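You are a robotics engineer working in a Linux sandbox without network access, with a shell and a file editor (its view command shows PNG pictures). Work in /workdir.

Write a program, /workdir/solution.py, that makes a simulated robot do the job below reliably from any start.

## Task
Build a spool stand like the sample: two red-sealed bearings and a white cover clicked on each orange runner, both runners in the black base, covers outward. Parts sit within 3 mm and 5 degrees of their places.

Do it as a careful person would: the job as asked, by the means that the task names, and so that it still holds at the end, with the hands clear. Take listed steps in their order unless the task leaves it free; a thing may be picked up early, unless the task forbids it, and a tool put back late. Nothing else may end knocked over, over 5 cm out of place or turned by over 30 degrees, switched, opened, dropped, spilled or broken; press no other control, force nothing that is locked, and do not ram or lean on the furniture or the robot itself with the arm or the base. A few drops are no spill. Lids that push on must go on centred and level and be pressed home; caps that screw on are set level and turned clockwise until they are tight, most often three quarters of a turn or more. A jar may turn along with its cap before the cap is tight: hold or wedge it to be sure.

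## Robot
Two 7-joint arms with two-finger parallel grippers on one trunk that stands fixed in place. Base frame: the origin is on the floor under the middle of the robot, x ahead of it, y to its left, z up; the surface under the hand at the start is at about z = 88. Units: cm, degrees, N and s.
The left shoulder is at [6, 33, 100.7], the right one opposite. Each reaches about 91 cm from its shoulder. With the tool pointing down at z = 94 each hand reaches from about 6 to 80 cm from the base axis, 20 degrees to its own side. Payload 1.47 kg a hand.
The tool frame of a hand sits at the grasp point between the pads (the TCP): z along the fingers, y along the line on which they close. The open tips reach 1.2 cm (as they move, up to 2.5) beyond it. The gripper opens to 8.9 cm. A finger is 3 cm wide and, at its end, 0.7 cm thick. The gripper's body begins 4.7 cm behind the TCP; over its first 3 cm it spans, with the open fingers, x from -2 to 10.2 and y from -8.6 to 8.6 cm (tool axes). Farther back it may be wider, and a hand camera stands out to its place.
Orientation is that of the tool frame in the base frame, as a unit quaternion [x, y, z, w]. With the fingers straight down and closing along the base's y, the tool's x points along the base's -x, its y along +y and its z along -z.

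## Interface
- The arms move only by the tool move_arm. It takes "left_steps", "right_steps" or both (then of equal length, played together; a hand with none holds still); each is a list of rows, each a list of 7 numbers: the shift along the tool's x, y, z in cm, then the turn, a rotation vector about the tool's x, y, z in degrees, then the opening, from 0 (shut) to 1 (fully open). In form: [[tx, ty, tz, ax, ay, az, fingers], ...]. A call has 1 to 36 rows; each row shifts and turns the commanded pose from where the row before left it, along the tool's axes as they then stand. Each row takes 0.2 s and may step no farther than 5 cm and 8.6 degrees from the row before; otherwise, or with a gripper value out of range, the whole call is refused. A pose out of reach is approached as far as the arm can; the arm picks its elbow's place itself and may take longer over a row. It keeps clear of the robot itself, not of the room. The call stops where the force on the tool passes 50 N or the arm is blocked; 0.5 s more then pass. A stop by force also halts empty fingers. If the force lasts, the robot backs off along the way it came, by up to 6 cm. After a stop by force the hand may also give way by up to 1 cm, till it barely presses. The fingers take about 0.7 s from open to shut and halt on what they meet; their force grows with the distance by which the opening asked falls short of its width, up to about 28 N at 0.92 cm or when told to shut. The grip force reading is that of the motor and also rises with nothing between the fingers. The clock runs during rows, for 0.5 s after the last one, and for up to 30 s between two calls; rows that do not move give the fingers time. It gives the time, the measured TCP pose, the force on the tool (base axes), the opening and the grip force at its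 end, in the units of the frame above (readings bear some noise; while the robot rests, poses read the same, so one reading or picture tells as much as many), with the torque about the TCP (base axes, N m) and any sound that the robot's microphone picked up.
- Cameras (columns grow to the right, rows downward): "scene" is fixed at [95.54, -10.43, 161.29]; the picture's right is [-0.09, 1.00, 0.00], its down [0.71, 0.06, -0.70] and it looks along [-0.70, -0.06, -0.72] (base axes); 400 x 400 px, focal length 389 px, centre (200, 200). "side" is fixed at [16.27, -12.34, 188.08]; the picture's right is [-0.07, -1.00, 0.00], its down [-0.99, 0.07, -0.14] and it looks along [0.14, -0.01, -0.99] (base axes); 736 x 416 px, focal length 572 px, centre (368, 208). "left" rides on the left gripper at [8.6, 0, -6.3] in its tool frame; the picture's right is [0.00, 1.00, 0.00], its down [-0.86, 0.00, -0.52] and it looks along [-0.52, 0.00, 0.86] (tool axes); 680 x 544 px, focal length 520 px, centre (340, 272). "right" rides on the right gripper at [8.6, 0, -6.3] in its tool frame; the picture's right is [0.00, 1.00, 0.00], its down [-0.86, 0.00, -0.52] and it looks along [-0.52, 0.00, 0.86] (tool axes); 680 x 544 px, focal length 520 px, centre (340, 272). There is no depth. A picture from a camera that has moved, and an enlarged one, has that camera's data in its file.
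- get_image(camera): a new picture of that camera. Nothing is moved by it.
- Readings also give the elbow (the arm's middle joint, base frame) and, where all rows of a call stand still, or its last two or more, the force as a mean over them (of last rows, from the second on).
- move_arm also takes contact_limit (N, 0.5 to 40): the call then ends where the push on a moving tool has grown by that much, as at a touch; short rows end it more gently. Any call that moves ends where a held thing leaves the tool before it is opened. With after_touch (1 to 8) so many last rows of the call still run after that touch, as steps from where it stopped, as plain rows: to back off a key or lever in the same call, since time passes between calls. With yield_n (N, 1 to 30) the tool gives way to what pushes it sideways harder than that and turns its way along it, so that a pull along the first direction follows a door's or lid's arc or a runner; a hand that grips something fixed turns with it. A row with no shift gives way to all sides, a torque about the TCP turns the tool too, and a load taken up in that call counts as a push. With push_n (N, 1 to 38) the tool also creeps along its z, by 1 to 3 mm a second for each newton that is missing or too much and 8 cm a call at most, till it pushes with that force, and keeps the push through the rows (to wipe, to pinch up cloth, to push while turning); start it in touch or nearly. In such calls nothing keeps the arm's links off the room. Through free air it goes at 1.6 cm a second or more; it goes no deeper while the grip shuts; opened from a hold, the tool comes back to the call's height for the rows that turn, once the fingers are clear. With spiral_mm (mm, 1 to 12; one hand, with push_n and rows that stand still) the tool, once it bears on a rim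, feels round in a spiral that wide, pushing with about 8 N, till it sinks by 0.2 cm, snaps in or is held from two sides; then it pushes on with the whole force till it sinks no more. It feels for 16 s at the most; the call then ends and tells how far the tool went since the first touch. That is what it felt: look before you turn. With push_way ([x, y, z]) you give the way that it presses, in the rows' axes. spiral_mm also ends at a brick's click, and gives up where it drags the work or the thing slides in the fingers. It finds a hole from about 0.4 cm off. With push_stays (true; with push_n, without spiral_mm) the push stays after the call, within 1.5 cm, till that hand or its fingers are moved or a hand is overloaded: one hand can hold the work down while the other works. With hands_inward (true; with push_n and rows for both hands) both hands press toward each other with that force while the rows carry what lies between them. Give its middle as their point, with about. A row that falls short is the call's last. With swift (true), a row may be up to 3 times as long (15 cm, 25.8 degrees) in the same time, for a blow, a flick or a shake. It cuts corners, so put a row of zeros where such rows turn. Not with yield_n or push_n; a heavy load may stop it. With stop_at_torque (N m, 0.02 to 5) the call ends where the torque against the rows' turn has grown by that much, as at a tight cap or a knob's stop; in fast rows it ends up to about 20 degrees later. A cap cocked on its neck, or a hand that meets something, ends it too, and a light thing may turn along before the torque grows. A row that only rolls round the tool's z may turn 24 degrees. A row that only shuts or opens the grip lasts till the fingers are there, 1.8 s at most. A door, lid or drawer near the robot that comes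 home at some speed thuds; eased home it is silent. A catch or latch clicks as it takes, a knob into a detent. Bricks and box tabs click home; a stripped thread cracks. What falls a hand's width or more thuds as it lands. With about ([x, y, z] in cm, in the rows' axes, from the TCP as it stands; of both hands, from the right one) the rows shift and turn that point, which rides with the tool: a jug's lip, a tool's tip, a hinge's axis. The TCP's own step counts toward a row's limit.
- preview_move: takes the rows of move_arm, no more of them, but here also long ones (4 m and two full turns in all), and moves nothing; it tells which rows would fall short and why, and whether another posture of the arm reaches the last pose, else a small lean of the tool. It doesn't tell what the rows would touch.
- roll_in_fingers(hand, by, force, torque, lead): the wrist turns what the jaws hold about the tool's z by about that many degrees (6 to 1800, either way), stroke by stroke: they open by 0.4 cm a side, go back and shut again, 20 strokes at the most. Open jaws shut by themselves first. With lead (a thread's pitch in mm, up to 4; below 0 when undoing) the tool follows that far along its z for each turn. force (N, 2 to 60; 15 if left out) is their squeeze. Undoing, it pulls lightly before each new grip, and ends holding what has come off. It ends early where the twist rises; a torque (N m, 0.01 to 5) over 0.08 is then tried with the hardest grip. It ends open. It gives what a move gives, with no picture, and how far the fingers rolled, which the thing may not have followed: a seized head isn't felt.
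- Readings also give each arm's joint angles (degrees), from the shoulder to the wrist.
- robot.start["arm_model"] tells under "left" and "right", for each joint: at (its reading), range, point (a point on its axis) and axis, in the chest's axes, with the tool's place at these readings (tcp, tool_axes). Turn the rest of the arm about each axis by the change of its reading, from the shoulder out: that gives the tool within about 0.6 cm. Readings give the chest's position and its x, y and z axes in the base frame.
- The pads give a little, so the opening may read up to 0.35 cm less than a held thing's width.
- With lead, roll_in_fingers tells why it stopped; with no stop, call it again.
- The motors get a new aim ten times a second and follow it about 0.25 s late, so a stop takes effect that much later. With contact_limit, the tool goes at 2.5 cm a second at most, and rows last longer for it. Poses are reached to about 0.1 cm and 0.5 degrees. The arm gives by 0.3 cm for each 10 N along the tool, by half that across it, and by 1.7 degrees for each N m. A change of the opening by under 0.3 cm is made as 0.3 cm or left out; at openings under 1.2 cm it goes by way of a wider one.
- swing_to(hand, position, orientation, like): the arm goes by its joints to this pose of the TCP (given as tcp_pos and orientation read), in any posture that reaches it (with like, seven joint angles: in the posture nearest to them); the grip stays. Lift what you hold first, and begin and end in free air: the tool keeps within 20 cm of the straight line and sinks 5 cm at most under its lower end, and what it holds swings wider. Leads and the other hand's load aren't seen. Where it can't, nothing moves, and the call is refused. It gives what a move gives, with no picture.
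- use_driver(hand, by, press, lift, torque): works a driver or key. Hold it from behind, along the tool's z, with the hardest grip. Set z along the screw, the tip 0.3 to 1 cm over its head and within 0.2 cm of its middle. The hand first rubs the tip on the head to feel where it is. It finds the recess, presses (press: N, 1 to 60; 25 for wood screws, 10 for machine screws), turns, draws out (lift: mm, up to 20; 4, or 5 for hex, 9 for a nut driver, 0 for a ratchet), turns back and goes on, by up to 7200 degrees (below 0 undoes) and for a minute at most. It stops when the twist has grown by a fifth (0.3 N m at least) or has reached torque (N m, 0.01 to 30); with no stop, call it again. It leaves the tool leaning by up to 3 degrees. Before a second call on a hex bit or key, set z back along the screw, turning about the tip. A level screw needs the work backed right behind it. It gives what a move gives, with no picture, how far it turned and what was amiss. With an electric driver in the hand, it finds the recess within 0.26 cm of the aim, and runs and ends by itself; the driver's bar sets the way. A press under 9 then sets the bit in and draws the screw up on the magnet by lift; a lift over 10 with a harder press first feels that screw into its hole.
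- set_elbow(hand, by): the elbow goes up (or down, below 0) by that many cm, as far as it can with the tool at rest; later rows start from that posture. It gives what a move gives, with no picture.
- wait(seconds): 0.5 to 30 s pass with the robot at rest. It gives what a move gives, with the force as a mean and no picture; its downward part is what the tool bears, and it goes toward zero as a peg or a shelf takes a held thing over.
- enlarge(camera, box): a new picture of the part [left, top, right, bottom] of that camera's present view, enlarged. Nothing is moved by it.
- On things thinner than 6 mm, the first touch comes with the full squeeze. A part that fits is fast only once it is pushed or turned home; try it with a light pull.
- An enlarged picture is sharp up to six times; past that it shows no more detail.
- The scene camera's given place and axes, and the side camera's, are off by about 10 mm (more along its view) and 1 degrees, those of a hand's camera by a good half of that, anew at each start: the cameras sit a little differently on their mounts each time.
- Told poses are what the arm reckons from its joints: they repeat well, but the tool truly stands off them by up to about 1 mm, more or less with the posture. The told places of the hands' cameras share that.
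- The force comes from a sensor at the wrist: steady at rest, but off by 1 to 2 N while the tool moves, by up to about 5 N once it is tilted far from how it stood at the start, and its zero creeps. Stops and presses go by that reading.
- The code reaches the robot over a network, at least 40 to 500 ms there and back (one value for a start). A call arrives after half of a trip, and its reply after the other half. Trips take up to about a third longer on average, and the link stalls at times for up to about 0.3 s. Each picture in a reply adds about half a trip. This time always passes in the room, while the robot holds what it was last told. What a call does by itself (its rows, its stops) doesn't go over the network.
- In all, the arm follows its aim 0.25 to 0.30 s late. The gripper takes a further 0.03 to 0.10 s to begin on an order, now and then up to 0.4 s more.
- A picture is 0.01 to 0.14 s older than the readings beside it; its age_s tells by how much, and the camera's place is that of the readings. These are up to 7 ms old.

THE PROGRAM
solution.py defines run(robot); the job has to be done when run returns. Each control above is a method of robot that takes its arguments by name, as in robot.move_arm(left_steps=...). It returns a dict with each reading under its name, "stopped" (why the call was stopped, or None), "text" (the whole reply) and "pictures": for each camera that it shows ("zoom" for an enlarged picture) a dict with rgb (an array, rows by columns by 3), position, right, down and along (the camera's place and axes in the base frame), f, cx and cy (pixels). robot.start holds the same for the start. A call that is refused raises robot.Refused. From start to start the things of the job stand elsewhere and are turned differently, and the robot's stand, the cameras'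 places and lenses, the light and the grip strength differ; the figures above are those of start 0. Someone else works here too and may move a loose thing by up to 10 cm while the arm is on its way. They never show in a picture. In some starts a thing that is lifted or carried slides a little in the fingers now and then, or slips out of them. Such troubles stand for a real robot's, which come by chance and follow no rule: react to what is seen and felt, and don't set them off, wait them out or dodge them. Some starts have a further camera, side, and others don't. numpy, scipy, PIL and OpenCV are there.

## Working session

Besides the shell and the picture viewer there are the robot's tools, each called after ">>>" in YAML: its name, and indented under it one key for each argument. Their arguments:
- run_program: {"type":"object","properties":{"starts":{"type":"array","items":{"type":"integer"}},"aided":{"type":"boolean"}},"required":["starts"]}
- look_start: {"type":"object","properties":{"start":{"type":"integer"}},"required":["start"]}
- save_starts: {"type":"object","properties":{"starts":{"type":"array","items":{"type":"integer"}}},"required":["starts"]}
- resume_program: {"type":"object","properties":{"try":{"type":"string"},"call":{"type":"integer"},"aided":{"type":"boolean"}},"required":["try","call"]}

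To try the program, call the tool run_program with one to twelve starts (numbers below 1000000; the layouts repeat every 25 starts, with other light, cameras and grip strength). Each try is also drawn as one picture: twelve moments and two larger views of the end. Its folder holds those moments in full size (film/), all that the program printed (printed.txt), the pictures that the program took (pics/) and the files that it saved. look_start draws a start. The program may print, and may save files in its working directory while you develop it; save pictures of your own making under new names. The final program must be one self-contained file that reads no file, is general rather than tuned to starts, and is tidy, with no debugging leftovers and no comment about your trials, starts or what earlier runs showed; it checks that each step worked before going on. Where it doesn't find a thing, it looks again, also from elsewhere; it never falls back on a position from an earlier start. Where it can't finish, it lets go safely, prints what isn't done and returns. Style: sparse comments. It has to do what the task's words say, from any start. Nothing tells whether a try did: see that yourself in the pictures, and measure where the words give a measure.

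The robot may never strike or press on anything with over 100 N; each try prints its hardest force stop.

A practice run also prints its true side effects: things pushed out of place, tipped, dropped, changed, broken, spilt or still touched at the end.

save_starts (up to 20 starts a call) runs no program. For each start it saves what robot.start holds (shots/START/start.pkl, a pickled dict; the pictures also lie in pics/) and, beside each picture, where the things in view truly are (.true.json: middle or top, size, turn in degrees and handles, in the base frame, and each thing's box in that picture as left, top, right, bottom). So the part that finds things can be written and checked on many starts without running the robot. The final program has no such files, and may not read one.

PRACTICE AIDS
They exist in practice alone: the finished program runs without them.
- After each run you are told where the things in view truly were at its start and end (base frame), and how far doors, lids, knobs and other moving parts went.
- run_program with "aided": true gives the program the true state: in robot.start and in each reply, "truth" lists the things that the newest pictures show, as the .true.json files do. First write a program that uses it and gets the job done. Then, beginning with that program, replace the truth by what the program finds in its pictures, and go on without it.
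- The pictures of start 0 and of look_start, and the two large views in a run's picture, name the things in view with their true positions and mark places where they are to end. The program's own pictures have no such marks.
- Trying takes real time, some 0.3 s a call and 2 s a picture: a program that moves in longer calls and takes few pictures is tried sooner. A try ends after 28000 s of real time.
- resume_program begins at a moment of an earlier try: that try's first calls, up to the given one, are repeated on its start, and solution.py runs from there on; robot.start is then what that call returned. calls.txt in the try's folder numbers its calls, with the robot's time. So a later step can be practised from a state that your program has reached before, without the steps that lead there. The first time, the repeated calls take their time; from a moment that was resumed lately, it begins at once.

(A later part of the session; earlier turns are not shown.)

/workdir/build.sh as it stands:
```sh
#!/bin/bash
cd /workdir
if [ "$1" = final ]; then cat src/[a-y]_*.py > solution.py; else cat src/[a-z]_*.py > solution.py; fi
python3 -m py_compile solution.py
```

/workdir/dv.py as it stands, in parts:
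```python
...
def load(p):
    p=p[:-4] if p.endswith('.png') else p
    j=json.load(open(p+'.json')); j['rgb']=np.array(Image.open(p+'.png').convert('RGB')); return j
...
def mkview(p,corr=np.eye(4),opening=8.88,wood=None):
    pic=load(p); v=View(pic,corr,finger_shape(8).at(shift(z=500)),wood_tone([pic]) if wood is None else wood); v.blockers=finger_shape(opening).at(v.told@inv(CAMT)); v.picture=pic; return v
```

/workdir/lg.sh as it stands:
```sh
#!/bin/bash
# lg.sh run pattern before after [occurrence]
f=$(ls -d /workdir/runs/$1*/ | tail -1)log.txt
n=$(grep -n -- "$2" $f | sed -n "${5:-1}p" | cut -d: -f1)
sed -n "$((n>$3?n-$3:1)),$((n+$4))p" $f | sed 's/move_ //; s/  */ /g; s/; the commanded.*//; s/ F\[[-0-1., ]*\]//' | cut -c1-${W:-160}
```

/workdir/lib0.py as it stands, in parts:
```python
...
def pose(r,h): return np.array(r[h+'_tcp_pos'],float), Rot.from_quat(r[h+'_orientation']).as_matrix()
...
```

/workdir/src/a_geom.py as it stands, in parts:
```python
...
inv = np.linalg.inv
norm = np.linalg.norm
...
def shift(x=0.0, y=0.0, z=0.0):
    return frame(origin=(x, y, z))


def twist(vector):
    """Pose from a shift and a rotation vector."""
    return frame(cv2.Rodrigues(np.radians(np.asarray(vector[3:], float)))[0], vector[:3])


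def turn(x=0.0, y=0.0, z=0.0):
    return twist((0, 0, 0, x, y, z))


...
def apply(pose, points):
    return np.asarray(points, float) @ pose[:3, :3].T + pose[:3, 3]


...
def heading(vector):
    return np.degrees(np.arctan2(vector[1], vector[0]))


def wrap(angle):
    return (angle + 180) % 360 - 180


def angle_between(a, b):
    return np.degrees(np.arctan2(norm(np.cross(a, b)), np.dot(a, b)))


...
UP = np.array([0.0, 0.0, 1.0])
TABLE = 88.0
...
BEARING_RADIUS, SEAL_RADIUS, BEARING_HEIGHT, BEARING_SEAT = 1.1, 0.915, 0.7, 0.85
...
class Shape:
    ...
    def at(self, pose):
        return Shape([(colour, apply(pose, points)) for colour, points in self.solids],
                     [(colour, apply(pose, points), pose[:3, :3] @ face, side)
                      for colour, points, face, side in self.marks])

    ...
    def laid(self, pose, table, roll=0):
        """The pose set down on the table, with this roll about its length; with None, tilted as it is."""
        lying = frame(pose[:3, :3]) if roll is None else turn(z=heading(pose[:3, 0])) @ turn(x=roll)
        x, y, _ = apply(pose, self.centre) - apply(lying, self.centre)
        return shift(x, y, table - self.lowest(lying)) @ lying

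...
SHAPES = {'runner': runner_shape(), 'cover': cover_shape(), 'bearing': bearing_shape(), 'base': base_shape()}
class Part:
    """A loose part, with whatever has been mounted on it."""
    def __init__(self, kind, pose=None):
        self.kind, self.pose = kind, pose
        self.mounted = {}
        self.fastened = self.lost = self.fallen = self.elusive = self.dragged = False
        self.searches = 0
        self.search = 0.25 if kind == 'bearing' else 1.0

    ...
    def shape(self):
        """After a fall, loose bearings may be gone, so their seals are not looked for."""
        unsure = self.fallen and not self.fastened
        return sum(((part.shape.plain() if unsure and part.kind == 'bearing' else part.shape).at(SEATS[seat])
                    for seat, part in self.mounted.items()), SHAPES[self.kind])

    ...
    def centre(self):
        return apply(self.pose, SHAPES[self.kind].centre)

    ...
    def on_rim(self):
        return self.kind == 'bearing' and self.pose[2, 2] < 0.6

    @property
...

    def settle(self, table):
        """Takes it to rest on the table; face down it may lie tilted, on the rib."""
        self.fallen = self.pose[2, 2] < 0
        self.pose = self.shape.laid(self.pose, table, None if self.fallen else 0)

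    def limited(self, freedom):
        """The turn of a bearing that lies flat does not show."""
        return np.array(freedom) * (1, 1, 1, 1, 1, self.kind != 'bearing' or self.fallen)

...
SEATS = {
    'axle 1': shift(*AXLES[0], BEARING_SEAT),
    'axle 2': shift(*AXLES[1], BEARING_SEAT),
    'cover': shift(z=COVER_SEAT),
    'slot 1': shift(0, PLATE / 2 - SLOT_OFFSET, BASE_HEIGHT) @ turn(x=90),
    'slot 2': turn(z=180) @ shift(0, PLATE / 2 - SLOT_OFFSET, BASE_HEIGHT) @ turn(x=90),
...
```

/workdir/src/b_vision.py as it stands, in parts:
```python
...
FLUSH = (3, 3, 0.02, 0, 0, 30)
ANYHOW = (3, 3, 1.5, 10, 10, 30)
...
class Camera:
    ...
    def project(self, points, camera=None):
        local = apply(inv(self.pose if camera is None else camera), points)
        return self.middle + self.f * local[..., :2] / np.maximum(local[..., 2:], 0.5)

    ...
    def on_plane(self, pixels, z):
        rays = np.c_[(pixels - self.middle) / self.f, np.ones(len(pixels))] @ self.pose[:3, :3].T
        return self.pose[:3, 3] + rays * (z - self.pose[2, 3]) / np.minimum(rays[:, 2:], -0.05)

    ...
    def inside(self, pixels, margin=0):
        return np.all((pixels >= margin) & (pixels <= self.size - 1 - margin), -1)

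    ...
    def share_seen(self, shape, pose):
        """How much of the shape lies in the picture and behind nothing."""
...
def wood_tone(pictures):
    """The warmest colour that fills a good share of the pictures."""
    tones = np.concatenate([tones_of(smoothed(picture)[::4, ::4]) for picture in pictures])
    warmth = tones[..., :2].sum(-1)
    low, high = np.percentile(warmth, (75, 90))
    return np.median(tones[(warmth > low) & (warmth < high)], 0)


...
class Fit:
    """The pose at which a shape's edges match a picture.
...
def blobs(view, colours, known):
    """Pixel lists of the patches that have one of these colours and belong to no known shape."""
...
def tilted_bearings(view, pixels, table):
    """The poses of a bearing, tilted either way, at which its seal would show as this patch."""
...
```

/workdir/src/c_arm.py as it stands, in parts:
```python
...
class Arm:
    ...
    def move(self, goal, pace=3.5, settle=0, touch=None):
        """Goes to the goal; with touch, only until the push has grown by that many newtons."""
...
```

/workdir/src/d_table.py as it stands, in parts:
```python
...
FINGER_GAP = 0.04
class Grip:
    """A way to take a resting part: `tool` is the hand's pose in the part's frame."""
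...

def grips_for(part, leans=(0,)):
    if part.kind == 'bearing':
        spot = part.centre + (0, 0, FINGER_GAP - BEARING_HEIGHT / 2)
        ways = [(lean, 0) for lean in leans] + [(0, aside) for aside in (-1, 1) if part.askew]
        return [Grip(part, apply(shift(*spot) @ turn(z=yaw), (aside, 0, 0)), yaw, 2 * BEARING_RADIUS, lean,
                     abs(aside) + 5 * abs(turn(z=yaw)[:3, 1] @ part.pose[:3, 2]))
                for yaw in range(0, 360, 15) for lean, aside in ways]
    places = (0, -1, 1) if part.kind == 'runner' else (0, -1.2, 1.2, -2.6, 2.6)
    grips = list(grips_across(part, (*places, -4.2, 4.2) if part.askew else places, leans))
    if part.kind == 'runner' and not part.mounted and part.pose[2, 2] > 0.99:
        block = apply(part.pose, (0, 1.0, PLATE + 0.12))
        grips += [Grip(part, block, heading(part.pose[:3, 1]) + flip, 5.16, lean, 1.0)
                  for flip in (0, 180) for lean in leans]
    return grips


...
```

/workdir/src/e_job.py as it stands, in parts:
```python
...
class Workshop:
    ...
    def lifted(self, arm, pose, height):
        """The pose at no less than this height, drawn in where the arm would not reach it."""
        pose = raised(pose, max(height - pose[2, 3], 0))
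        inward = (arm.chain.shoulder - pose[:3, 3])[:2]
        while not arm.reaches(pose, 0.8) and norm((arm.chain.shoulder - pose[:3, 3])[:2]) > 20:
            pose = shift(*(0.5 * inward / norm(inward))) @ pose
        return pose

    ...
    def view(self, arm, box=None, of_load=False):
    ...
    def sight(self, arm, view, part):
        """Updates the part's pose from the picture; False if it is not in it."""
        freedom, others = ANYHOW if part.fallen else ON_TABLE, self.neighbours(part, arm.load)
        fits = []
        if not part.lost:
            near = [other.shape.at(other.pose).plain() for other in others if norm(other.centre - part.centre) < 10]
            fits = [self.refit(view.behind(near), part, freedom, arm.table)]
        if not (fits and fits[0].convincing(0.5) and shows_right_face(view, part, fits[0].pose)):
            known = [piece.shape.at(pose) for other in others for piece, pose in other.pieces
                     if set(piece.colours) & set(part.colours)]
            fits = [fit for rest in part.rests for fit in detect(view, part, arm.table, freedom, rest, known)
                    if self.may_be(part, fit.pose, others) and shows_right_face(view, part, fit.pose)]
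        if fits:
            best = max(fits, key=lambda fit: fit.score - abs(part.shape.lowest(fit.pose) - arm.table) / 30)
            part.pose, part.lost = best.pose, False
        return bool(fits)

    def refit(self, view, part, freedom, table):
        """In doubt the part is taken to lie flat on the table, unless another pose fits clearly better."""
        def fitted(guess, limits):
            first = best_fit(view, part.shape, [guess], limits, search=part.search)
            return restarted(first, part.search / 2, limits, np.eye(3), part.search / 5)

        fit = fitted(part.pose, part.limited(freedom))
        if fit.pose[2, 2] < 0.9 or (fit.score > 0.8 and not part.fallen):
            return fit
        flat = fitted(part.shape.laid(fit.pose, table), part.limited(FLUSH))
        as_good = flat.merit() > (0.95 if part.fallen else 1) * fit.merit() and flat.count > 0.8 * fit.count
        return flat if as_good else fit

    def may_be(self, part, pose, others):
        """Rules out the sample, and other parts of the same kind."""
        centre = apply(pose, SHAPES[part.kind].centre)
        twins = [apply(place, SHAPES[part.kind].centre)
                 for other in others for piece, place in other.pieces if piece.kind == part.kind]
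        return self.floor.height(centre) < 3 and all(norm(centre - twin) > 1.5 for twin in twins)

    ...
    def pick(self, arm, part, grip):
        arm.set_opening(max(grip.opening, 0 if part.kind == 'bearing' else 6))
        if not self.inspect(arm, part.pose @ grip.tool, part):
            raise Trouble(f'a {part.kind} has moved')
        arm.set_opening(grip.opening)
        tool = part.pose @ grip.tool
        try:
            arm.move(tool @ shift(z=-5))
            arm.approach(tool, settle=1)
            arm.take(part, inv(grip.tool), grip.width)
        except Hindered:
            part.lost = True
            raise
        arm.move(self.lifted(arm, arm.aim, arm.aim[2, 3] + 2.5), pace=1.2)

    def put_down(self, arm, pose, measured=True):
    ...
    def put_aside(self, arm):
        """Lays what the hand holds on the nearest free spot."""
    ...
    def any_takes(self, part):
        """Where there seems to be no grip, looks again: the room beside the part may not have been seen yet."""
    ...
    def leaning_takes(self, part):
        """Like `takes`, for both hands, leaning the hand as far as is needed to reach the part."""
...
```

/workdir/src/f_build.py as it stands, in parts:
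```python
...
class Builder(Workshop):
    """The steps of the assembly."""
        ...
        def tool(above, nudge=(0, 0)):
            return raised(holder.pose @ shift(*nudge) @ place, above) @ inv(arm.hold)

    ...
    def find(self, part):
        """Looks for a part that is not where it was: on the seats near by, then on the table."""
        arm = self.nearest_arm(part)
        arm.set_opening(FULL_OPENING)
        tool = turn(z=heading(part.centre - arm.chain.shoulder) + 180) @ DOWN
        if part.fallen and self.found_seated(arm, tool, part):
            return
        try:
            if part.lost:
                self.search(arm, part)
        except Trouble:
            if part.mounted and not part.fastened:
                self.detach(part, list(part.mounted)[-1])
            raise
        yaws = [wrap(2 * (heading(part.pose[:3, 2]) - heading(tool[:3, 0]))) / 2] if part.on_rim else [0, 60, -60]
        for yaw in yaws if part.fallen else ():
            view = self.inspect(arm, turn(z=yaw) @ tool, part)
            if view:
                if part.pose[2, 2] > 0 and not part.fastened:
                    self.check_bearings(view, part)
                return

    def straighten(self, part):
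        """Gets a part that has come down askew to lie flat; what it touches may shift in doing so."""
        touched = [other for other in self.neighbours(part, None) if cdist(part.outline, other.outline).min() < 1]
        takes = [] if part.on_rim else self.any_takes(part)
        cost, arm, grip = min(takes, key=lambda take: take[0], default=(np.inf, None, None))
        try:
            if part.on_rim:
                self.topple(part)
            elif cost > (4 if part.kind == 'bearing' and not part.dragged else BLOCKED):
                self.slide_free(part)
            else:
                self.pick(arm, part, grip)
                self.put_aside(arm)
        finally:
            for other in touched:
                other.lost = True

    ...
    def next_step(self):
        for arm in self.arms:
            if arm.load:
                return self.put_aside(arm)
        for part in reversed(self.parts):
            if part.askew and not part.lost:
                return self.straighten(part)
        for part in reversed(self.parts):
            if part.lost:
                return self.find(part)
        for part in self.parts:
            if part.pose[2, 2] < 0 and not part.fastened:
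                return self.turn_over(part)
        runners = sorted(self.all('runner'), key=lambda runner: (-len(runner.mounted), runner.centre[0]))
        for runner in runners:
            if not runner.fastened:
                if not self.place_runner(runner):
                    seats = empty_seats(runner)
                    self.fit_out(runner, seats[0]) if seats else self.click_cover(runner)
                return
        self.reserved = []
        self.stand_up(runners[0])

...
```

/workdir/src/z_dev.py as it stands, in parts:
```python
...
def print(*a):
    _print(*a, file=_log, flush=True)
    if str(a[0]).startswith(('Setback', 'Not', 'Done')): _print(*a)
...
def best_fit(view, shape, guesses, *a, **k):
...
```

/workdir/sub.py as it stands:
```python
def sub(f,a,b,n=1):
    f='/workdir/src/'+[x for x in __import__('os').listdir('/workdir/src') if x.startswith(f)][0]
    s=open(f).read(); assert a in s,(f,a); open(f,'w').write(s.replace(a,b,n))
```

```bash
cd /workdir; cat t25.py dv.py rp.py; grep -c topple runs/028_start50*/log.txt; W=130 ./lg.sh 028_start5014 "FORCED on runner" 0 36 2; ls runs/028_start5014/pics | sed -n '60,70p'
```

```text
from dv import *
import re
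# run the fallen-bearing detector over all hand pictures taken after the forced drop
def cams(run):
    out={}
    for l,side in zip([l for l in open(f'runs/{run}/log.txt') if l.startswith('  cam')],('left','right')):
        a=[float(x) for x in re.findall(r'-?\d+\.\d*',l)]; out[side]=(twist(a[:6]),a[6])
    return out
for run,truth,lo,hi in (('027_start5017',(32.7,7.7,89.9),82,125),('027_start5016',(44.3,12.3,89.9),175,225),('027_start5012',(56.9,-2.8,89.9),405,440),('027_start5021',(58.8,0.1,89.1),315,345)):
    C=cams(run); print(run,truth)
    files=sorted(glob.glob(f'runs/{run}/pics/*_left.png')+glob.glob(f'runs/{run}/pics/*_right.png'))
    for f in files:
        n=int(f.split('/')[-1][:3]); side=f.split('_')[-1][:-4]
        if not lo<=n<=hi: continue
        v=mkview(f,C[side][0],wood=wood_tone([load(g) for g in files if side in g][:3])); p=Part('bearing'); p.fallen=True
        t=time.time(); fits=detect(v,p,C[side][1],ANYHOW)
        d=np.array(truth)-v.pose[:3,3]
        print('  ',n,side,'dist',round(norm(d)),'slant',round(angle_between(d,-UP)),'az',round(heading(d)),[(apply(q.pose,SHAPES['bearing'].centre).round(1).tolist(),round(angle_between(q.pose[:3,2],UP)),round(heading(q.pose[:3,2])),round(q.score,2),q.count) for q in fits if norm(q.pose[:2,3]-truth[:2])<3],len(fits),round(time.time()-t,1))
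import pickle,glob,time,sys
exec(''.join(open(f).read() for f in sorted(glob.glob('src/[a-y]_*.py'))))
np.set_printoptions(suppress=True,precision=3,linewidth=200)
KIND={'runner':'runner','runner cover':'cover','stand base':'base','red-sealed bearing':'bearing'}
def tpose(t):
    k=KIND[t['name']];c=SHAPES[k].centre
    return k,shift(*t['centre'][:2],88)@turn(z=t['yaw'])@shift(-c[0],-c[1])
def draw(rgb,view,items):
    im=cv2.cvtColor(np.asarray(rgb,np.uint8),cv2.COLOR_RGB2BGR)
    for shape,pose in items:
        p,n,c=visible_edges(view,shape,pose)
        for u in view.project(apply(pose,p)): cv2.circle(im,tuple(np.rint(u).astype(int)),1,(0,255,0),-1)
    return im
import json
from PIL import Image
def load(p):
    p=p[:-4] if p.endswith('.png') else p
    j=json.load(open(p+'.json')); j['rgb']=np.array(Image.open(p+'.png').convert('RGB')); return j
CAMT=frame(Rotation.from_matrix(np.column_stack([[0,1,0],[-.856,0,-.517],[-.517,0,.856]])).as_matrix(),(8.6,0,-6.3))
def mkview(p,corr=np.eye(4),opening=8.88,wood=None):
    pic=load(p); v=View(pic,corr,finger_shape(8).at(shift(z=500)),wood_tone([pic]) if wood is None else wood); v.blockers=finger_shape(opening).at(v.told@inv(CAMT)); v.picture=pic; return v
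from dv import *
def replay(run, n, who=None):
    for r in pickle.load(open(f'runs/{run}/fits.pkl','rb')):
        if r['n']==n and who in (None,r['who']):
            pic=dict(r['pic']); pic['rgb']=cv2.imdecode(pic['rgb'],1)
            v=View(pic,np.eye(4),Shape(r["blockers"][0]),r["wood"]); v.pose=r['pose']; v.picture=pic
            return v,Shape(*r['shape']),r
def show(v,fit,box,k=3):
    im=cv2.cvtColor(np.asarray(v.picture['rgb'],np.uint8),cv2.COLOR_RGB2BGR)
    im=cv2.resize(np.uint8(255*(im[box[1]:box[3],box[0]:box[2]]/255.)**0.7),None,fx=k,fy=k,interpolation=cv2.INTER_CUBIC)
    P=lambda u: tuple(int(x) for x in np.rint((u-box[:2]+0.5)*k-0.5))
    for u in v.project(apply(fit.pose,visible_edges(v,fit.shape,fit.pose)[0])): cv2.circle(im,P(u),1,(255,0,0),-1)
    if fit.count:
        for u in fit.targets: cv2.circle(im,P(u),1,(0,255,0),-1)
    return im
runs/028_start5012/log.txt:0
runs/028_start5013/log.txt:0
runs/028_start5014/log.txt:0
runs/028_start5015/log.txt:0
runs/028_start5016/log.txt:0
runs/028_start5017/log.txt:0
runs/028_start5018/log.txt:10
runs/028_start5019/log.txt:1
runs/028_start5020/log.txt:0
runs/028_start5021/log.txt:0
FORCED on runner [-2.55 3.01] ['axle 1']
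 #232 427.6 r (49.31,3.53,92.87 y-41.3 t179.8) F[-0.4, 0.8, 0.4] w3.67 j7=95 e-28,125 
 #233 428.4 r (49.32,3.55,94.91 y-41.3 t179.8) F[-0.3, 0.7, 0.3] w3.67 j7=95 e-29,125 
 #234 429.4 r (49.31,3.57,94.92 y-41.3 t179.8) F[-0.3, 0.7, 0.3] w0.95 j7=95 e-29,125 
Setback: a bearing slipped out of the right hand.
 #235 432.9 r (29.92,-35.07,113.94 y0.0 t179.6) F[-0.6, 0.1, 0.3] w0.95 j7=-10 e-29,126 
> find bearing(49.31,3.56,88.00 y-67.3 t0.0)
 #236 434.1 l (30.14,34.96,114.13 y-0.3 t179.6) F[-0.1, 0.2, 0.0] w8.87 j7=8 e39,125 
> search L bearing(49.31,3.56,88.00 y-67.3 t0.0)
 #237 437.2 l (45.30,3.48,114.19 y0.3 t149.4) F[0.2, 0.7, -0.1] w8.87 j7=48 e32,130 
 #239 439.8 l (48.54,3.79,95.14 y-34.3 t179.7) F[-0.2, 0.0, -0.2] w8.87 j7=3 e28,129 
 fit#240 refit (49.48,3.10,87.33 y-1.1 t3.7) d[0. 0. 0.][-0. -0. -0.] s0.00 n0
 fit#240 refit (49.10,3.09,88.04 y-0.8 t0.0) d[-0.38 0. 0. ][0. 0. 0.38] s0.09 n9
> search L bearing(49.48,3.10,87.33 y-1.1 t3.7)
 #241 442.4 l (45.44,3.00,114.25 y0.1 t149.1) F[0.1, 0.9, 0.1] w8.87 j7=49 e32,130 
 #243 445.0 l (48.45,2.54,98.19 y25.7 t179.8) F[-0.1, -0.1, -0.3] w8.87 j7=64 e28,129 
 fit#244 refit (49.56,3.09,87.39 y0.6 t1.0) d[ 0. -0. 0.][ 0. -0. 0.] s0.00 n0
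 fit#244 refit (49.01,2.85,88.04 y3.5 t0.0) d[-0.55 -0.23 -0. ][0. 0. 2.93] s0.29 n27
 #245 449.5 l (49.57,4.48,97.01 y-94.3 t179.9) F[-0.3, -0.1, 0.0] w8.87 j7=-57 e29,129 
 fit#246 refit (49.51,3.46,89.34 y-1.0 t23.9) d[0.01 0.09 0.09][0.07 0.14 0.06] s1.00 n114
 fit#246 refit (49.58,3.71,88.04 y-1.0 t0.0) d[0.04 0.39 0. ][0. 0. 0.01] s0.52 n47
> straighten bearing(49.51,3.46,89.34 y-1.0 t23.9)
 #247 456.5 l (45.46,3.37,114.19 y0.1 t149.4) F[0.0, 0.8, -0.1] w8.87 j7=44 e31,130 
 fit#248 refit (49.48,3.36,88.96 y-1.8 t25.0) d[-0. -0.24 -0.32][ 1.11 -0.19 -0.78] s1.00 n77
 fit#248 refit (49.50,3.07,88.04 y-1.6 t0.0) d[ 0.01 -0.15 -0. ][0. 0. 0.16] s1.00 n76
 #249 458.7 l (39.38,13.29,114.18 y0.1 t149.0) F[0.2, 0.7, -0.1] w8.87 j7=32 e34,126 
 fit#250 refit (49.57,3.30,89.00 y0.8 t24.8) d[ 0.1 -0.27 -0.25][0.81 0.19 1.91] s0.94 n67
 fit#250 refit (49.77,2.75,88.04 y1.8 t0.0) d[ 0.17 -0.42 -0. ][0. 0. 0.96] s0.44 n35
 #251 461.9 l (51.41,-6.74,114.19 y0.1 t149.0) F[0.3, 0.8, -0.1] w8.87 j7=61 e28,129 
 fit#252 refit (49.35,3.41,88.91 y-2.0 t24.3) d[-0.12 -0.22 -0.39][ 0.49 -0.36 -0.95] s0.95 n78
 fit#252 refit (49.26,3.34,88.04 y-1.7 t0.0) d[-0.12 0.06 0. ][0. 0. 0.26] s0.94 n61
> slide_free bearing(49.51,3.46,89.34 y-1.0 t23.9)
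> drag L runner(46.74,0.58,88.08 y-81.5 t0.0) 
Setback: the runner is out of reach.
 #253 468.0 l (30.04,35.11,113.98 y-0.2 t179.6) F[-0.2, -0.1, -0.2] w8.87 j7=-2 e34,126 
> find bearing(49.51,3.46,89.34 y-1.0 t23.9)
> search L bearing(49.51,3.46,89.34 y-1.0 t23.9)
132_right.png
133_right.json
133_right.png
135_right.json
135_right.png
144_right.json
144_right.png
146_right.json
146_right.png
154_right.json
154_right.png
```

```bash
cd /workdir; cat > t26.py <<'EOF'
from dv import *
import re
def cams(run):
    out={}
    for l,side in zip([l for l in open(f'runs/{run}/log.txt') if l.startswith('  cam')],('left','right')):
        a=[float(x) for x in re.findall(r'-?\d+\.\d*',l)]; out[side]=(twist(a[:6]),a[6])
    return out
d=pickle.load(open('shots/13/start.pkl','rb'))
class R:
    start=d
    class Refused(Exception): pass
CASES=[('028_start5014',(46.74,0.58,-81.5),['axle 1'],(49.5,3.4,89.5),236,300),
       ('028_start5013',(54.48,-1.40,-16.7),['axle 1'],(52.6,2.4,89.6),261,292),
       ('028_start5016',(42.03,13.21,-49.1),[],(45.3,14.8,89.9),138,152),
       ('027_start5017',None,[],(32.7,7.7,89.9),82,125),('027_start5016',None,[],(44.3,12.3,89.9),175,225),('027_start5012',None,[],(56.9,-2.8,89.9),405,440),('027_start5021',None,[],(58.8,0.1,89.1),315,345)]
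for run,rp_,seats,truth,lo,hi in [CASES[int(i)] for i in sys.argv[1:]] or CASES:
    C=cams(run); print(run,truth)
    w=Builder(R()); w.floor.coarse[:]=0; w.floor.edge=20.
    if rp_:
        r=Part('runner',shift(*rp_[:2],88.02)@turn(z=rp_[2])); r.mounted={s:Part('bearing') for s in seats}; w.parts=[r]
    files=sorted(glob.glob(f'runs/{run}/pics/*_left.png')+glob.glob(f'runs/{run}/pics/*_right.png'))
    for f in files:
        n=int(f.split('/')[-1][:3]); side=f.split('_')[-1][:-4]
        if not lo<=n<=hi: continue
        arm=w.arms[side=='right']; arm.table=C[side][1]
        v=mkview(f,C[side][0],wood=wood_tone([load(g) for g in files if side in g][:3])); p=Part('bearing',shift(*truth[:2],88)); p.fallen=p.lost=True
        w.may_be=lambda part,pose,others: norm(pose[:2,3]-truth[:2])<3 and Builder.may_be(w,part,pose,others)
        dd=np.array(truth)-v.pose[:3,3]
        if not v.inside(v.project(np.array(truth))): continue
        ok=w.sight(arm,v,p)
        print('  ',n,side[0],'dist',round(norm(dd)),'slant',round(angle_between(dd,-UP)),'az',round(heading(dd)),(p.centre.round(1).tolist(),round(angle_between(p.pose[:3,2],UP)),round(heading(p.pose[:3,2]))) if ok else None)
EOF
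python3 t26.py 0 1 2
```

```text
028_start5014 (49.5, 3.4, 89.5)
   237 l dist 17 slant 36 az 55 None
   252 r dist 37 slant 21 az 77 None
   264 r dist 19 slant 25 az 120 None
   274 l dist 35 slant 1 az -132 ([49.5, 3.1, 87.7], 4, -81)
   276 l dist 14 slant 34 az 146 None
   278 l dist 35 slant 1 az 169 ([49.6, 3.1, 87.7], 1, -72)
   280 l dist 17 slant 27 az -155 ([49.5, 3.3, 89.6], 24, -81)
   283 l dist 16 slant 30 az 88 ([49.5, 3.2, 89.7], 19, -83)
   285 l dist 35 slant 1 az -154 ([49.5, 3.1, 87.7], 3, -78)
   287 l dist 36 slant 19 az -61 ([49.8, 2.8, 88.1], 20, -82)
   289 l dist 36 slant 19 az 123 ([49.3, 3.2, 89.1], 6, -47)
   292 l dist 34 slant 1 az -173 ([49.5, 3.1, 87.8], 2, -76)
   295 l dist 36 slant 19 az -61 ([49.8, 2.8, 88.3], 21, -83)
   297 l dist 36 slant 19 az 124 ([49.3, 3.2, 89.1], 7, -46)
   299 l dist 35 slant 12 az -2 ([49.8, 3.1, 88.0], 14, -82)
028_start5013 (52.6, 2.4, 89.6)
   262 l dist 20 slant 54 az -178 None
   266 l dist 21 slant 53 az 180 None
   273 l dist 20 slant 32 az 137 None
   282 l dist 20 slant 32 az 137 None
028_start5016 (45.3, 14.8, 89.9)
   138 l dist 17 slant 16 az 12 None
   146 l dist 15 slant 47 az 36 None
```

```bash
cd /workdir; cat > t27.py <<'EOF'
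from dv import *
import re
run,n,side=sys.argv[1:4]; rp_=eval(sys.argv[4])
def cams(run):
    out={}
    for l,side in zip([l for l in open(f'runs/{run}/log.txt') if l.startswith('  cam')],('left','right')):
        a=[float(x) for x in re.findall(r'-?\d+\.\d*',l)]; out[side]=(twist(a[:6]),a[6])
    return out
C=cams(run); files=sorted(glob.glob(f'runs/{run}/pics/*_{side}.png'))
v=mkview(f'runs/{run}/pics/{n}_{side}.png',C[side][0],wood=wood_tone([load(g) for g in files[:3]]))
R=shift(*rp_[:2],88.02)@turn(z=rp_[2]); known=[SHAPES['bearing'].at(R@SEATS['axle 1'])]
im=cv2.cvtColor(np.asarray(v.picture['rgb'],np.uint8),cv2.COLOR_RGB2BGR)
for px in blobs(v,('red',),known):
    spots=v.on_plane(px,88.5)[:,:2]; sp=np.linalg.eigh(np.cov(spots.T))[0]
    print(len(px),spots.mean(0),np.sqrt(12*sp[1])/2.2)
    im[px[:,1],px[:,0],0]=255
    for g in tilted_bearings(v,px,88.):
        f=Fit(v,SHAPES['bearing'],g,ANYHOW,search=0.25); print('   ',apply(g,(0,0,.35)),round(angle_between(g[:3,2],UP)),'->',apply(f.pose,(0,0,.35)),round(angle_between(f.pose[:3,2],UP)),f.score,f.count,v.share_seen(f.shape,f.pose))
cv2.imwrite('v/a.png',im)
EOF
python3 t27.py 028_start5014 276 left "(46.74,0.58,-81.5)"; ls runs/028_start5013/pics | grep png | sed -n '/^3/p' | head -12 | tr '\n' ' '
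```

```text
3739 [48.523  3.435] 1.4186347119662461
    [49.46   2.595 90.778] 51 -> [50.37   2.153 92.165] 65 0.3076923076923077 28 1.0
    [49.691  2.907 90.747] 44 -> [50.586  2.649 91.985] 57 0.28888888888888886 26 1.0
77 [46.741  0.337] 0.24434278724494182
    [46.833  0.658 88.639] 80 -> [46.833  0.658 88.639] 80 0.0 0 1.0
    [46.846  0.008 88.562] 67 -> [46.846  0.008 88.562] 67 0.0 0 1.0
1699 [45.849  1.711] 1.1236704064610994
    [47.707  0.969 90.984] 87 -> [47.652  1.193 91.05 ] 90 0.14444444444444443 13 1.0
    [48.139  1.117 90.678] 23 -> [48.139  1.117 90.678] 23 0.0 0 1.0
33 [47.194  5.973] 0.5139854945312688
    [47.078  5.935 88.889] 123 -> [47.078  5.935 88.889] 123 0.0 0 1.0
    [47.6    5.792 88.452] 45 -> [47.6    5.792 88.452] 45 0.0 0 1.0
107 [37.668 -2.475] 0.3487626980760204
    [37.688 -2.408 88.929] 131 -> [37.688 -2.408 88.929] 131 0.0 0 0.23214285714285715
    [38.079 -2.473 88.376] 22 -> [38.079 -2.473 88.376] 22 0.0 0 0.35714285714285715
183 [38.726  1.549] 0.46772612668016333
    [39.105  1.436 88.368] 18 -> [39.105  1.436 88.368] 18 0.0 0 0.8035714285714286
    [38.744  1.608 88.888] 123 -> [38.744  1.608 88.888] 123 0.0 0 0.6607142857142857
255 [38.991  3.275] 0.6349998367228372
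    [39.373  3.218 88.385] 26 -> [39.373  3.218 88.385] 26 0.0 0 1.0
    [38.966  3.254 88.938] 133 -> [38.966  3.254 88.938] 133 0.0 0 1.0
27 [38.704  4.63 ] 0.18820804409656128
    [38.895  4.859 88.573] 69 -> [38.895  4.859 88.573] 69 0.0 0 1.0
    [38.722  4.338 88.577] 69 -> [38.722  4.338 88.577] 69 0.0 0 1.0
230 [36.866  3.726] 0.3413207784382523
    [37.168  3.655 88.35 ] 1 -> [37.168  3.655 88.35 ] 1 0.0 0 1.0
    [36.854  3.727 88.846] 115 -> [36.609  3.502 89.081] 114 0.1702127659574468 16 0.625
301_left.png 304_left.png 306_left.png 308_left.png 310_left.png 313_left.png 322_left.png 324_left.png 326_left.png 328_left.png 333_right.png 340_left.png 
```

View /workdir/v/a.png

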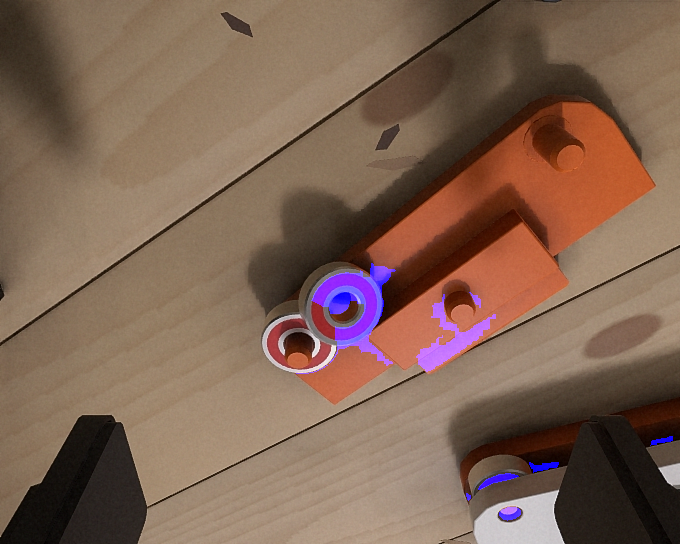

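```bash
cd /workdir; cp -r src src_bak028; cat > p.py <<'EOF'
from sub import sub
sub('a', """        self.searches = 0
""", """        self.searches, self.sightline = 0, UP
""")
sub('a', """        return self.kind == 'bearing' and self.pose[2, 2] < 0.6
""", """        return self.kind == 'bearing' and self.pose[2, 2] < 0.33

    @property
    def guesses(self):
        \"\"\"One picture tells little about the height at which a fallen bearing lies.\"\"\"
        heights = (0.35, 0.8, 1.25, 1.7) if self.kind == 'bearing' and self.fallen else ()
        rises = [0] + [TABLE + height - self.centre[2] for height in heights]
        return [shift(*self.sightline * rise / self.sightline[2]) @ self.pose for rise in rises]
""")
sub('a', """    def settle(self, table):""", """    def align(self, x):
        \"\"\"A bearing is alike all round: takes its upper face for z, and the diameter nearest to this for x.\"\"\"
        if self.kind == 'bearing':
            upright = self.pose if self.pose[2, 2] > 0 else self.pose @ shift(z=BEARING_HEIGHT) @ turn(x=180)
            self.pose = upright @ turn(z=heading(x @ upright[:3, :3]))

    def settle(self, table):""")
sub('e', """            part.pose, part.lost = best.pose, False
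        return bool(fits)""", """            x, part.pose, part.lost = part.pose[:3, 0], best.pose, False
            part.sightline = view.pose[:3, 3] - part.centre
            part.align(x)
        return bool(fits)""")
sub('e', """        def fitted(guess, limits):
            first = best_fit(view, part.shape, [guess], limits, search=part.search)""", """        def fitted(guesses, limits):
            first = best_fit(view, part.shape, guesses, limits, search=part.search)""")
sub('e', "fit = fitted(part.pose, part.limited(freedom))", "fit = fitted(part.guesses, part.limited(freedom))")
sub('e', "flat = fitted(part.shape.laid(fit.pose, table), part.limited(FLUSH))", "flat = fitted([part.shape.laid(fit.pose, table)], part.limited(FLUSH))")
sub('e', """        arm.move(self.lifted(arm, arm.aim, arm.aim[2, 3] + 2.5), pace=1.2)
""", """        part.dragged = False
        arm.move(self.lifted(arm, arm.aim, arm.aim[2, 3] + 2.5), pace=1.2)
""")
sub('d', """def grips_for(part, leans=(0,)):
    if part.kind == 'bearing':
        spot = part.centre + (0, 0, FINGER_GAP - BEARING_HEIGHT / 2)
        ways = [(lean, 0) for lean in leans] + [(0, aside) for aside in (-1, 1) if part.askew]
        return [Grip(part, apply(shift(*spot) @ turn(z=yaw), (aside, 0, 0)), yaw, 2 * BEARING_RADIUS, lean,
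                     abs(aside) + 5 * abs(turn(z=yaw)[:3, 1] @ part.pose[:3, 2]))
                for yaw in range(0, 360, 15) for lean, aside in ways]
""", """def bearing_grips(part, leans):
    \"\"\"One that lies askew is best taken across its level diameter, with the camera on the side that it faces.\"\"\"
    spot = part.centre + (0, 0, FINGER_GAP - BEARING_HEIGHT / 2)
    ways = [(lean, 0, 0) for lean in leans] + list(itertools.product([0] * part.askew, (0, -1, 1), (0, 0.3)))
    for yaw, (lean, aside, rise) in itertools.product(range(0, 360, 15), dict.fromkeys(ways)):
        away, across, _ = part.pose[:3, 2] @ turn(z=yaw)[:3, :3]
        cost = abs(aside) + 2 * rise + 5 * abs(across) + 3 * max(away, 0)
        yield Grip(part, apply(shift(*spot) @ turn(z=yaw), (aside, 0, rise)), yaw, 2 * BEARING_RADIUS, lean, cost)


def grips_for(part, leans=(0,)):
    if part.kind == 'bearing':
        return list(bearing_grips(part, leans))
""")
sub('f', """        yaws = [wrap(2 * (heading(part.pose[:3, 2]) - heading(tool[:3, 0]))) / 2] if part.on_rim else [0, 60, -60]
""", """        facing = heading(part.pose[:3, 2]) - heading(tool[:3, 0])
        yaws = [facing, facing + 180] if part.kind == 'bearing' and part.pose[2, 2] < 0.7 else [0, 60, -60]
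""")
sub('f', """        takes = [] if part.on_rim else self.any_takes(part)
""", """        part.align(np.cross(UP, part.pose[:3, 2]))
        takes = [] if part.on_rim else self.any_takes(part)
""")
sub('f', """        for part in reversed(self.parts):
            if part.lost:
                return self.find(part)""", """        for part in sorted(reversed(self.parts), key=lambda part: part.fallen):
            if part.lost:
                return self.find(part)""")
EOF
python3 p.py; grep -n "def heading" -A3 src/a_geom.py; grep -n "wrap(" src/*.py | head; grep -n "^DOWN\|^AXLES\|^MIDDLE" src/a_geom.py; cat t24.py
```

```text
63:def heading(vector):
64-    return np.degrees(np.arctan2(vector[1], vector[0]))
65-
66-
src/a_geom.py:67:def wrap(angle):
src/c_arm.py:60:        joints[6] = wrap(joints[6])
src/c_arm.py:106:        roll = abs(wrap(heading(goal[:3, 0]) - heading(outward)))
src/z_dev.py:35:def _wrap(cls, name):
src/z_dev.py:44:    if hasattr(Builder, _m): _wrap(Builder, _m)
75:DOWN = turn(y=180)
84:AXLES, MIDDLE_PEG = ((-4.215, 2.95), (4.215, 2.95)), (0.0, 1.1)
from dv import *
d=pickle.load(open('shots/13/start.pkl','rb'))
class R:
    start=d
    class Refused(Exception): pass
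w=Builder(R()); w.floor.coarse[:]=0; w.floor.edge=43.
r=Part('runner',shift(52,0,88)@turn(z=-90)); r.mounted={'axle 1':Part('bearing')}
for pos in ((0,3.1,0.8),(-1.5,3.1,0.8),(1.8,3.1,0.8),(3.9,1.0,0.8),(-3.9,0.7,0.8),(1.5,1,1.6),(0,-0.9,0.8)):
    b=Part('bearing',r.pose@shift(*pos)); b.fallen=True; w.parts=[r,b]
    t=w.leaning_takes(b); print(pos,b.askew,[(round(c,1),a.side,g.tool[:2,3].round(1),g.lean) for c,a,g in sorted(t,key=lambda x:x[0])[:2]])
w.drag=lambda arm,part,way: print('   drag',arm.side,(inv(r.pose)[:3,:3]@way).round(1))
for pos in ((0,3.1,0.8),(-1.5,3.1,0.8),(3.7,1.4,0.8),(3.9,1.0,0.8),(-3.9,0.7,0.8),(0,-0.9,0.8)):
    b=Part('bearing',r.pose@shift(*pos)); b.fallen=True; w.parts=[r,b]; print(pos); w.slide_free(b)
class Stop(Exception): pass
def tr(arm,goal,**k): print('   topple start',arm.side,(inv(r.pose)@goal)[:3,3].round(1)); raise Stop
w.travel=tr
for a in w.arms: a.set_opening=lambda o:None
for pos,yaw in (((0,2.5,1.9),0),((3.2,2.4,1.9),90),((1.5,2.4,1.9),10),((0,7,1.1),40)):
    b=Part('bearing',r.pose@shift(*pos)@turn(z=yaw)@turn(x=90)@shift(z=-.35)); b.fallen=True; w.parts=[r,b]; print(pos,b.on_rim,b.askew)
    try: w.straighten(b)
    except Stop: pass
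    r.lost=False
b.searches=0
w.travel=lambda arm,goal,**k: print(goal[:3,3].round(0),end=' '); w.view=lambda arm:None
for n in range(4): b.searches=n; list(w.slanting_views(w.arms[0],b)); print()
```

```bash
cd /workdir; cat > p.py <<'EOF'
from sub import sub
sub('d', """    ways = [(lean, 0, 0) for lean in leans] + list(itertools.product([0] * part.askew, (0, -1, 1), (0, 0.3)))
    for yaw, (lean, aside, rise) in itertools.product(range(0, 360, 15), dict.fromkeys(ways)):
""", """    ways = [(lean, 0, 0) for lean in leans]
    if part.askew:
        ways += [(0, aside, rise) for aside in (0, -1, 1) for rise in (0, 0.3) if aside or rise]
    for yaw, (lean, aside, rise) in itertools.product(range(0, 360, 15), ways):
""")
EOF
python3 p.py; ./build.sh; cat > t28.py <<'EOF'
from dv import *
import re
def cams(run):
    out={}
    for l,side in zip([l for l in open(f'runs/{run}/log.txt') if l.startswith('  cam')],('left','right')):
        a=[float(x) for x in re.findall(r'-?\d+\.\d*',l)]; out[side]=(twist(a[:6]),a[6])
    return out
d=pickle.load(open('shots/13/start.pkl','rb'))
class R:
    start=d
    class Refused(Exception): pass
CASES=[('028_start5014',(46.74,0.58,-81.5),['axle 1'],(49.5,3.4,89.5),274,285),
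       ('028_start5013',(54.48,-1.40,-16.7),['axle 1'],(52.6,2.4,89.6),300,313)]
for run,rp_,seats,truth,lo,hi in CASES:
    C=cams(run); print(run,truth)
    w=Builder(R()); w.floor.coarse[:]=0; w.floor.edge=20.
    r=Part('runner',shift(*rp_[:2],88.02)@turn(z=rp_[2])); r.mounted={s:Part('bearing') for s in seats}
    files=sorted(glob.glob(f'runs/{run}/pics/*_left.png')+glob.glob(f'runs/{run}/pics/*_right.png'))
    p=Part('bearing',shift(*truth[:2],88)); p.fallen=p.lost=True; w.parts=[r,p]
    for f in files:
        n=int(f.split('/')[-1][:3]); side=f.split('_')[-1][:-4]
        if not lo<=n<=hi: continue
        arm=w.arms[side=='right']; arm.table=C[side][1]
        v=mkview(f,C[side][0],wood=wood_tone([load(g) for g in files if side in g][:3]))
        w.may_be=lambda part,pose,others: norm(pose[:2,3]-truth[:2])<3 and Builder.may_be(w,part,pose,others)
        dd=np.array(truth)-v.pose[:3,3]
        if not v.inside(v.project(np.array(truth))): continue
        p.lost=norm(dd)>30
        ok=w.sight(arm,v,p)
        print('  ',n,side[0],'dist',round(norm(dd)),'slant',round(angle_between(dd,-UP)),'az',round(heading(dd)),(p.centre.round(1).tolist(),round(angle_between(p.pose[:3,2],UP)),round(heading(p.pose[:3,2]))) if ok else None)
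        if norm(dd)<20 and ok:
            p.align(np.cross(UP,p.pose[:3,2])); print('      ',p.pose[:3,0].round(2),[(round(float(c),1),a.side,(inv(r.pose)@p.pose@g.tool)[:3,3].round(1),round(heading((p.pose@g.tool)[:3,0]))) for c,a,g in sorted(w.leaning_takes(p),key=lambda x:x[0])[:2]])
w=Builder(R()); w.floor.coarse[:]=0; w.floor.edge=20.
r=Part('runner',shift(45,5,88)@turn(z=-90))
b=Part('bearing',r.pose@shift(3.8,-0.45,1.1)@turn(x=55)@shift(z=-.35)@turn(z=33)); b.fallen=True; w.parts=[r,b]
b.align(np.cross(UP,b.pose[:3,2])); t=sorted(w.leaning_takes(b),key=lambda x:x[0]); print([(round(float(c),1),a.side,(inv(r.pose)@b.pose@g.tool)[:3,3].round(1)) for c,a,g in t[:3]])
c,a,g=t[0]; a.load=b; a.hold=inv(g.tool)
w.put_down=lambda arm,pose,measured: print('put',pose[:3,3],angle_between(pose[:3,2],UP),angle_between((pose@inv(arm.hold))[:3,2],-UP))
w.put_aside(a)
EOF
python3 t28.py; python3 t24.py | head -8
```

```text
028_start5014 (49.5, 3.4, 89.5)
   274 l dist 35 slant 1 az -132 ([49.5, 3.1, 87.7], 4, -81)
   276 l dist 14 slant 34 az 146 ([49.5, 3.3, 89.7], 24, -81)
       [ 0.99  0.15 -0.  ] [(2.4, 'left', array([-3.3,  3.1,  4.2]), -75), (2.6, 'right', array([-3.3,  3.1,  4.2]), -75)]
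   278 l dist 35 slant 1 az 169 ([49.6, 3.1, 87.7], 1, -72)
   280 l dist 17 slant 27 az -155 ([49.5, 3.3, 89.6], 24, -82)
       [ 0.99  0.14 -0.  ] []
   283 l dist 16 slant 30 az 88 ([49.5, 3.3, 89.7], 24, -81)
       [ 0.99  0.15 -0.  ] [(2.4, 'left', array([-3.3,  3. ,  4.1]), -75), (2.6, 'right', array([-3.3,  3. ,  4.1]), -75)]
   285 l dist 35 slant 1 az -154 ([49.5, 3.1, 87.7], 3, -78)
028_start5013 (52.6, 2.4, 89.6)
   301 l dist 34 slant 1 az -22 ([52.9, 2.3, 87.5], 6, -17)
   304 l dist 14 slant 34 az 169 ([52.9, 2.3, 89.6], 26, -21)
       [ 0.36  0.93 -0.  ] [(7.2, 'left', array([-2.8,  3.2,  4.1]), -30), (7.2, 'right', array([-2.8,  3.2,  4.1]), -30)]
   306 l dist 34 slant 1 az 34 ([52.9, 2.4, 88.7], 2, -39)
   308 l dist 36 slant 19 az -57 ([53.1, 1.8, 87.7], 27, -25)
   310 l dist 36 slant 19 az 119 ([52.7, 2.8, 88.5], 8, -97)
   313 l dist 14 slant 2 az 139 ([52.9, 2.4, 89.5], 30, -26)
       [0.45 0.9  0.  ] [(5.9, 'right', array([-2.4,  3.1,  4. ]), -30), (7.9, 'right', array([-2.4,  3.1,  4. ]), 150)]
[(4.1, 'left', array([ 4.1, -1.4,  3.6])), (4.3, 'left', array([ 4.3, -1.3,  3.6])), (4.6, 'left', array([ 4.5, -1.2,  3.6]))]
put [39.     0.268 88.843] 50.0 4.999999999999983
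(0, 3.1, 0.8) True [(np.float64(2.0), 'right', array([0., 1.]), 0), (np.float64(2.0), 'left', array([0., 1.]), 0)]
(-1.5, 3.1, 0.8) True []
(1.8, 3.1, 0.8) True []
(3.9, 1.0, 0.8) True []
(-3.9, 0.7, 0.8) True []
(1.5, 1, 1.6) True [(np.float64(0.5), 'left', array([0., 0.]), 0), (np.float64(0.6), 'left', array([ 0., -0.]), 0)]
(0, -0.9, 0.8) True [(np.float64(2.0), 'right', array([-0., -1.]), 0), (np.float64(2.0), 'left', array([-0., -1.]), 0)]
(0, 3.1, 0.8)
```

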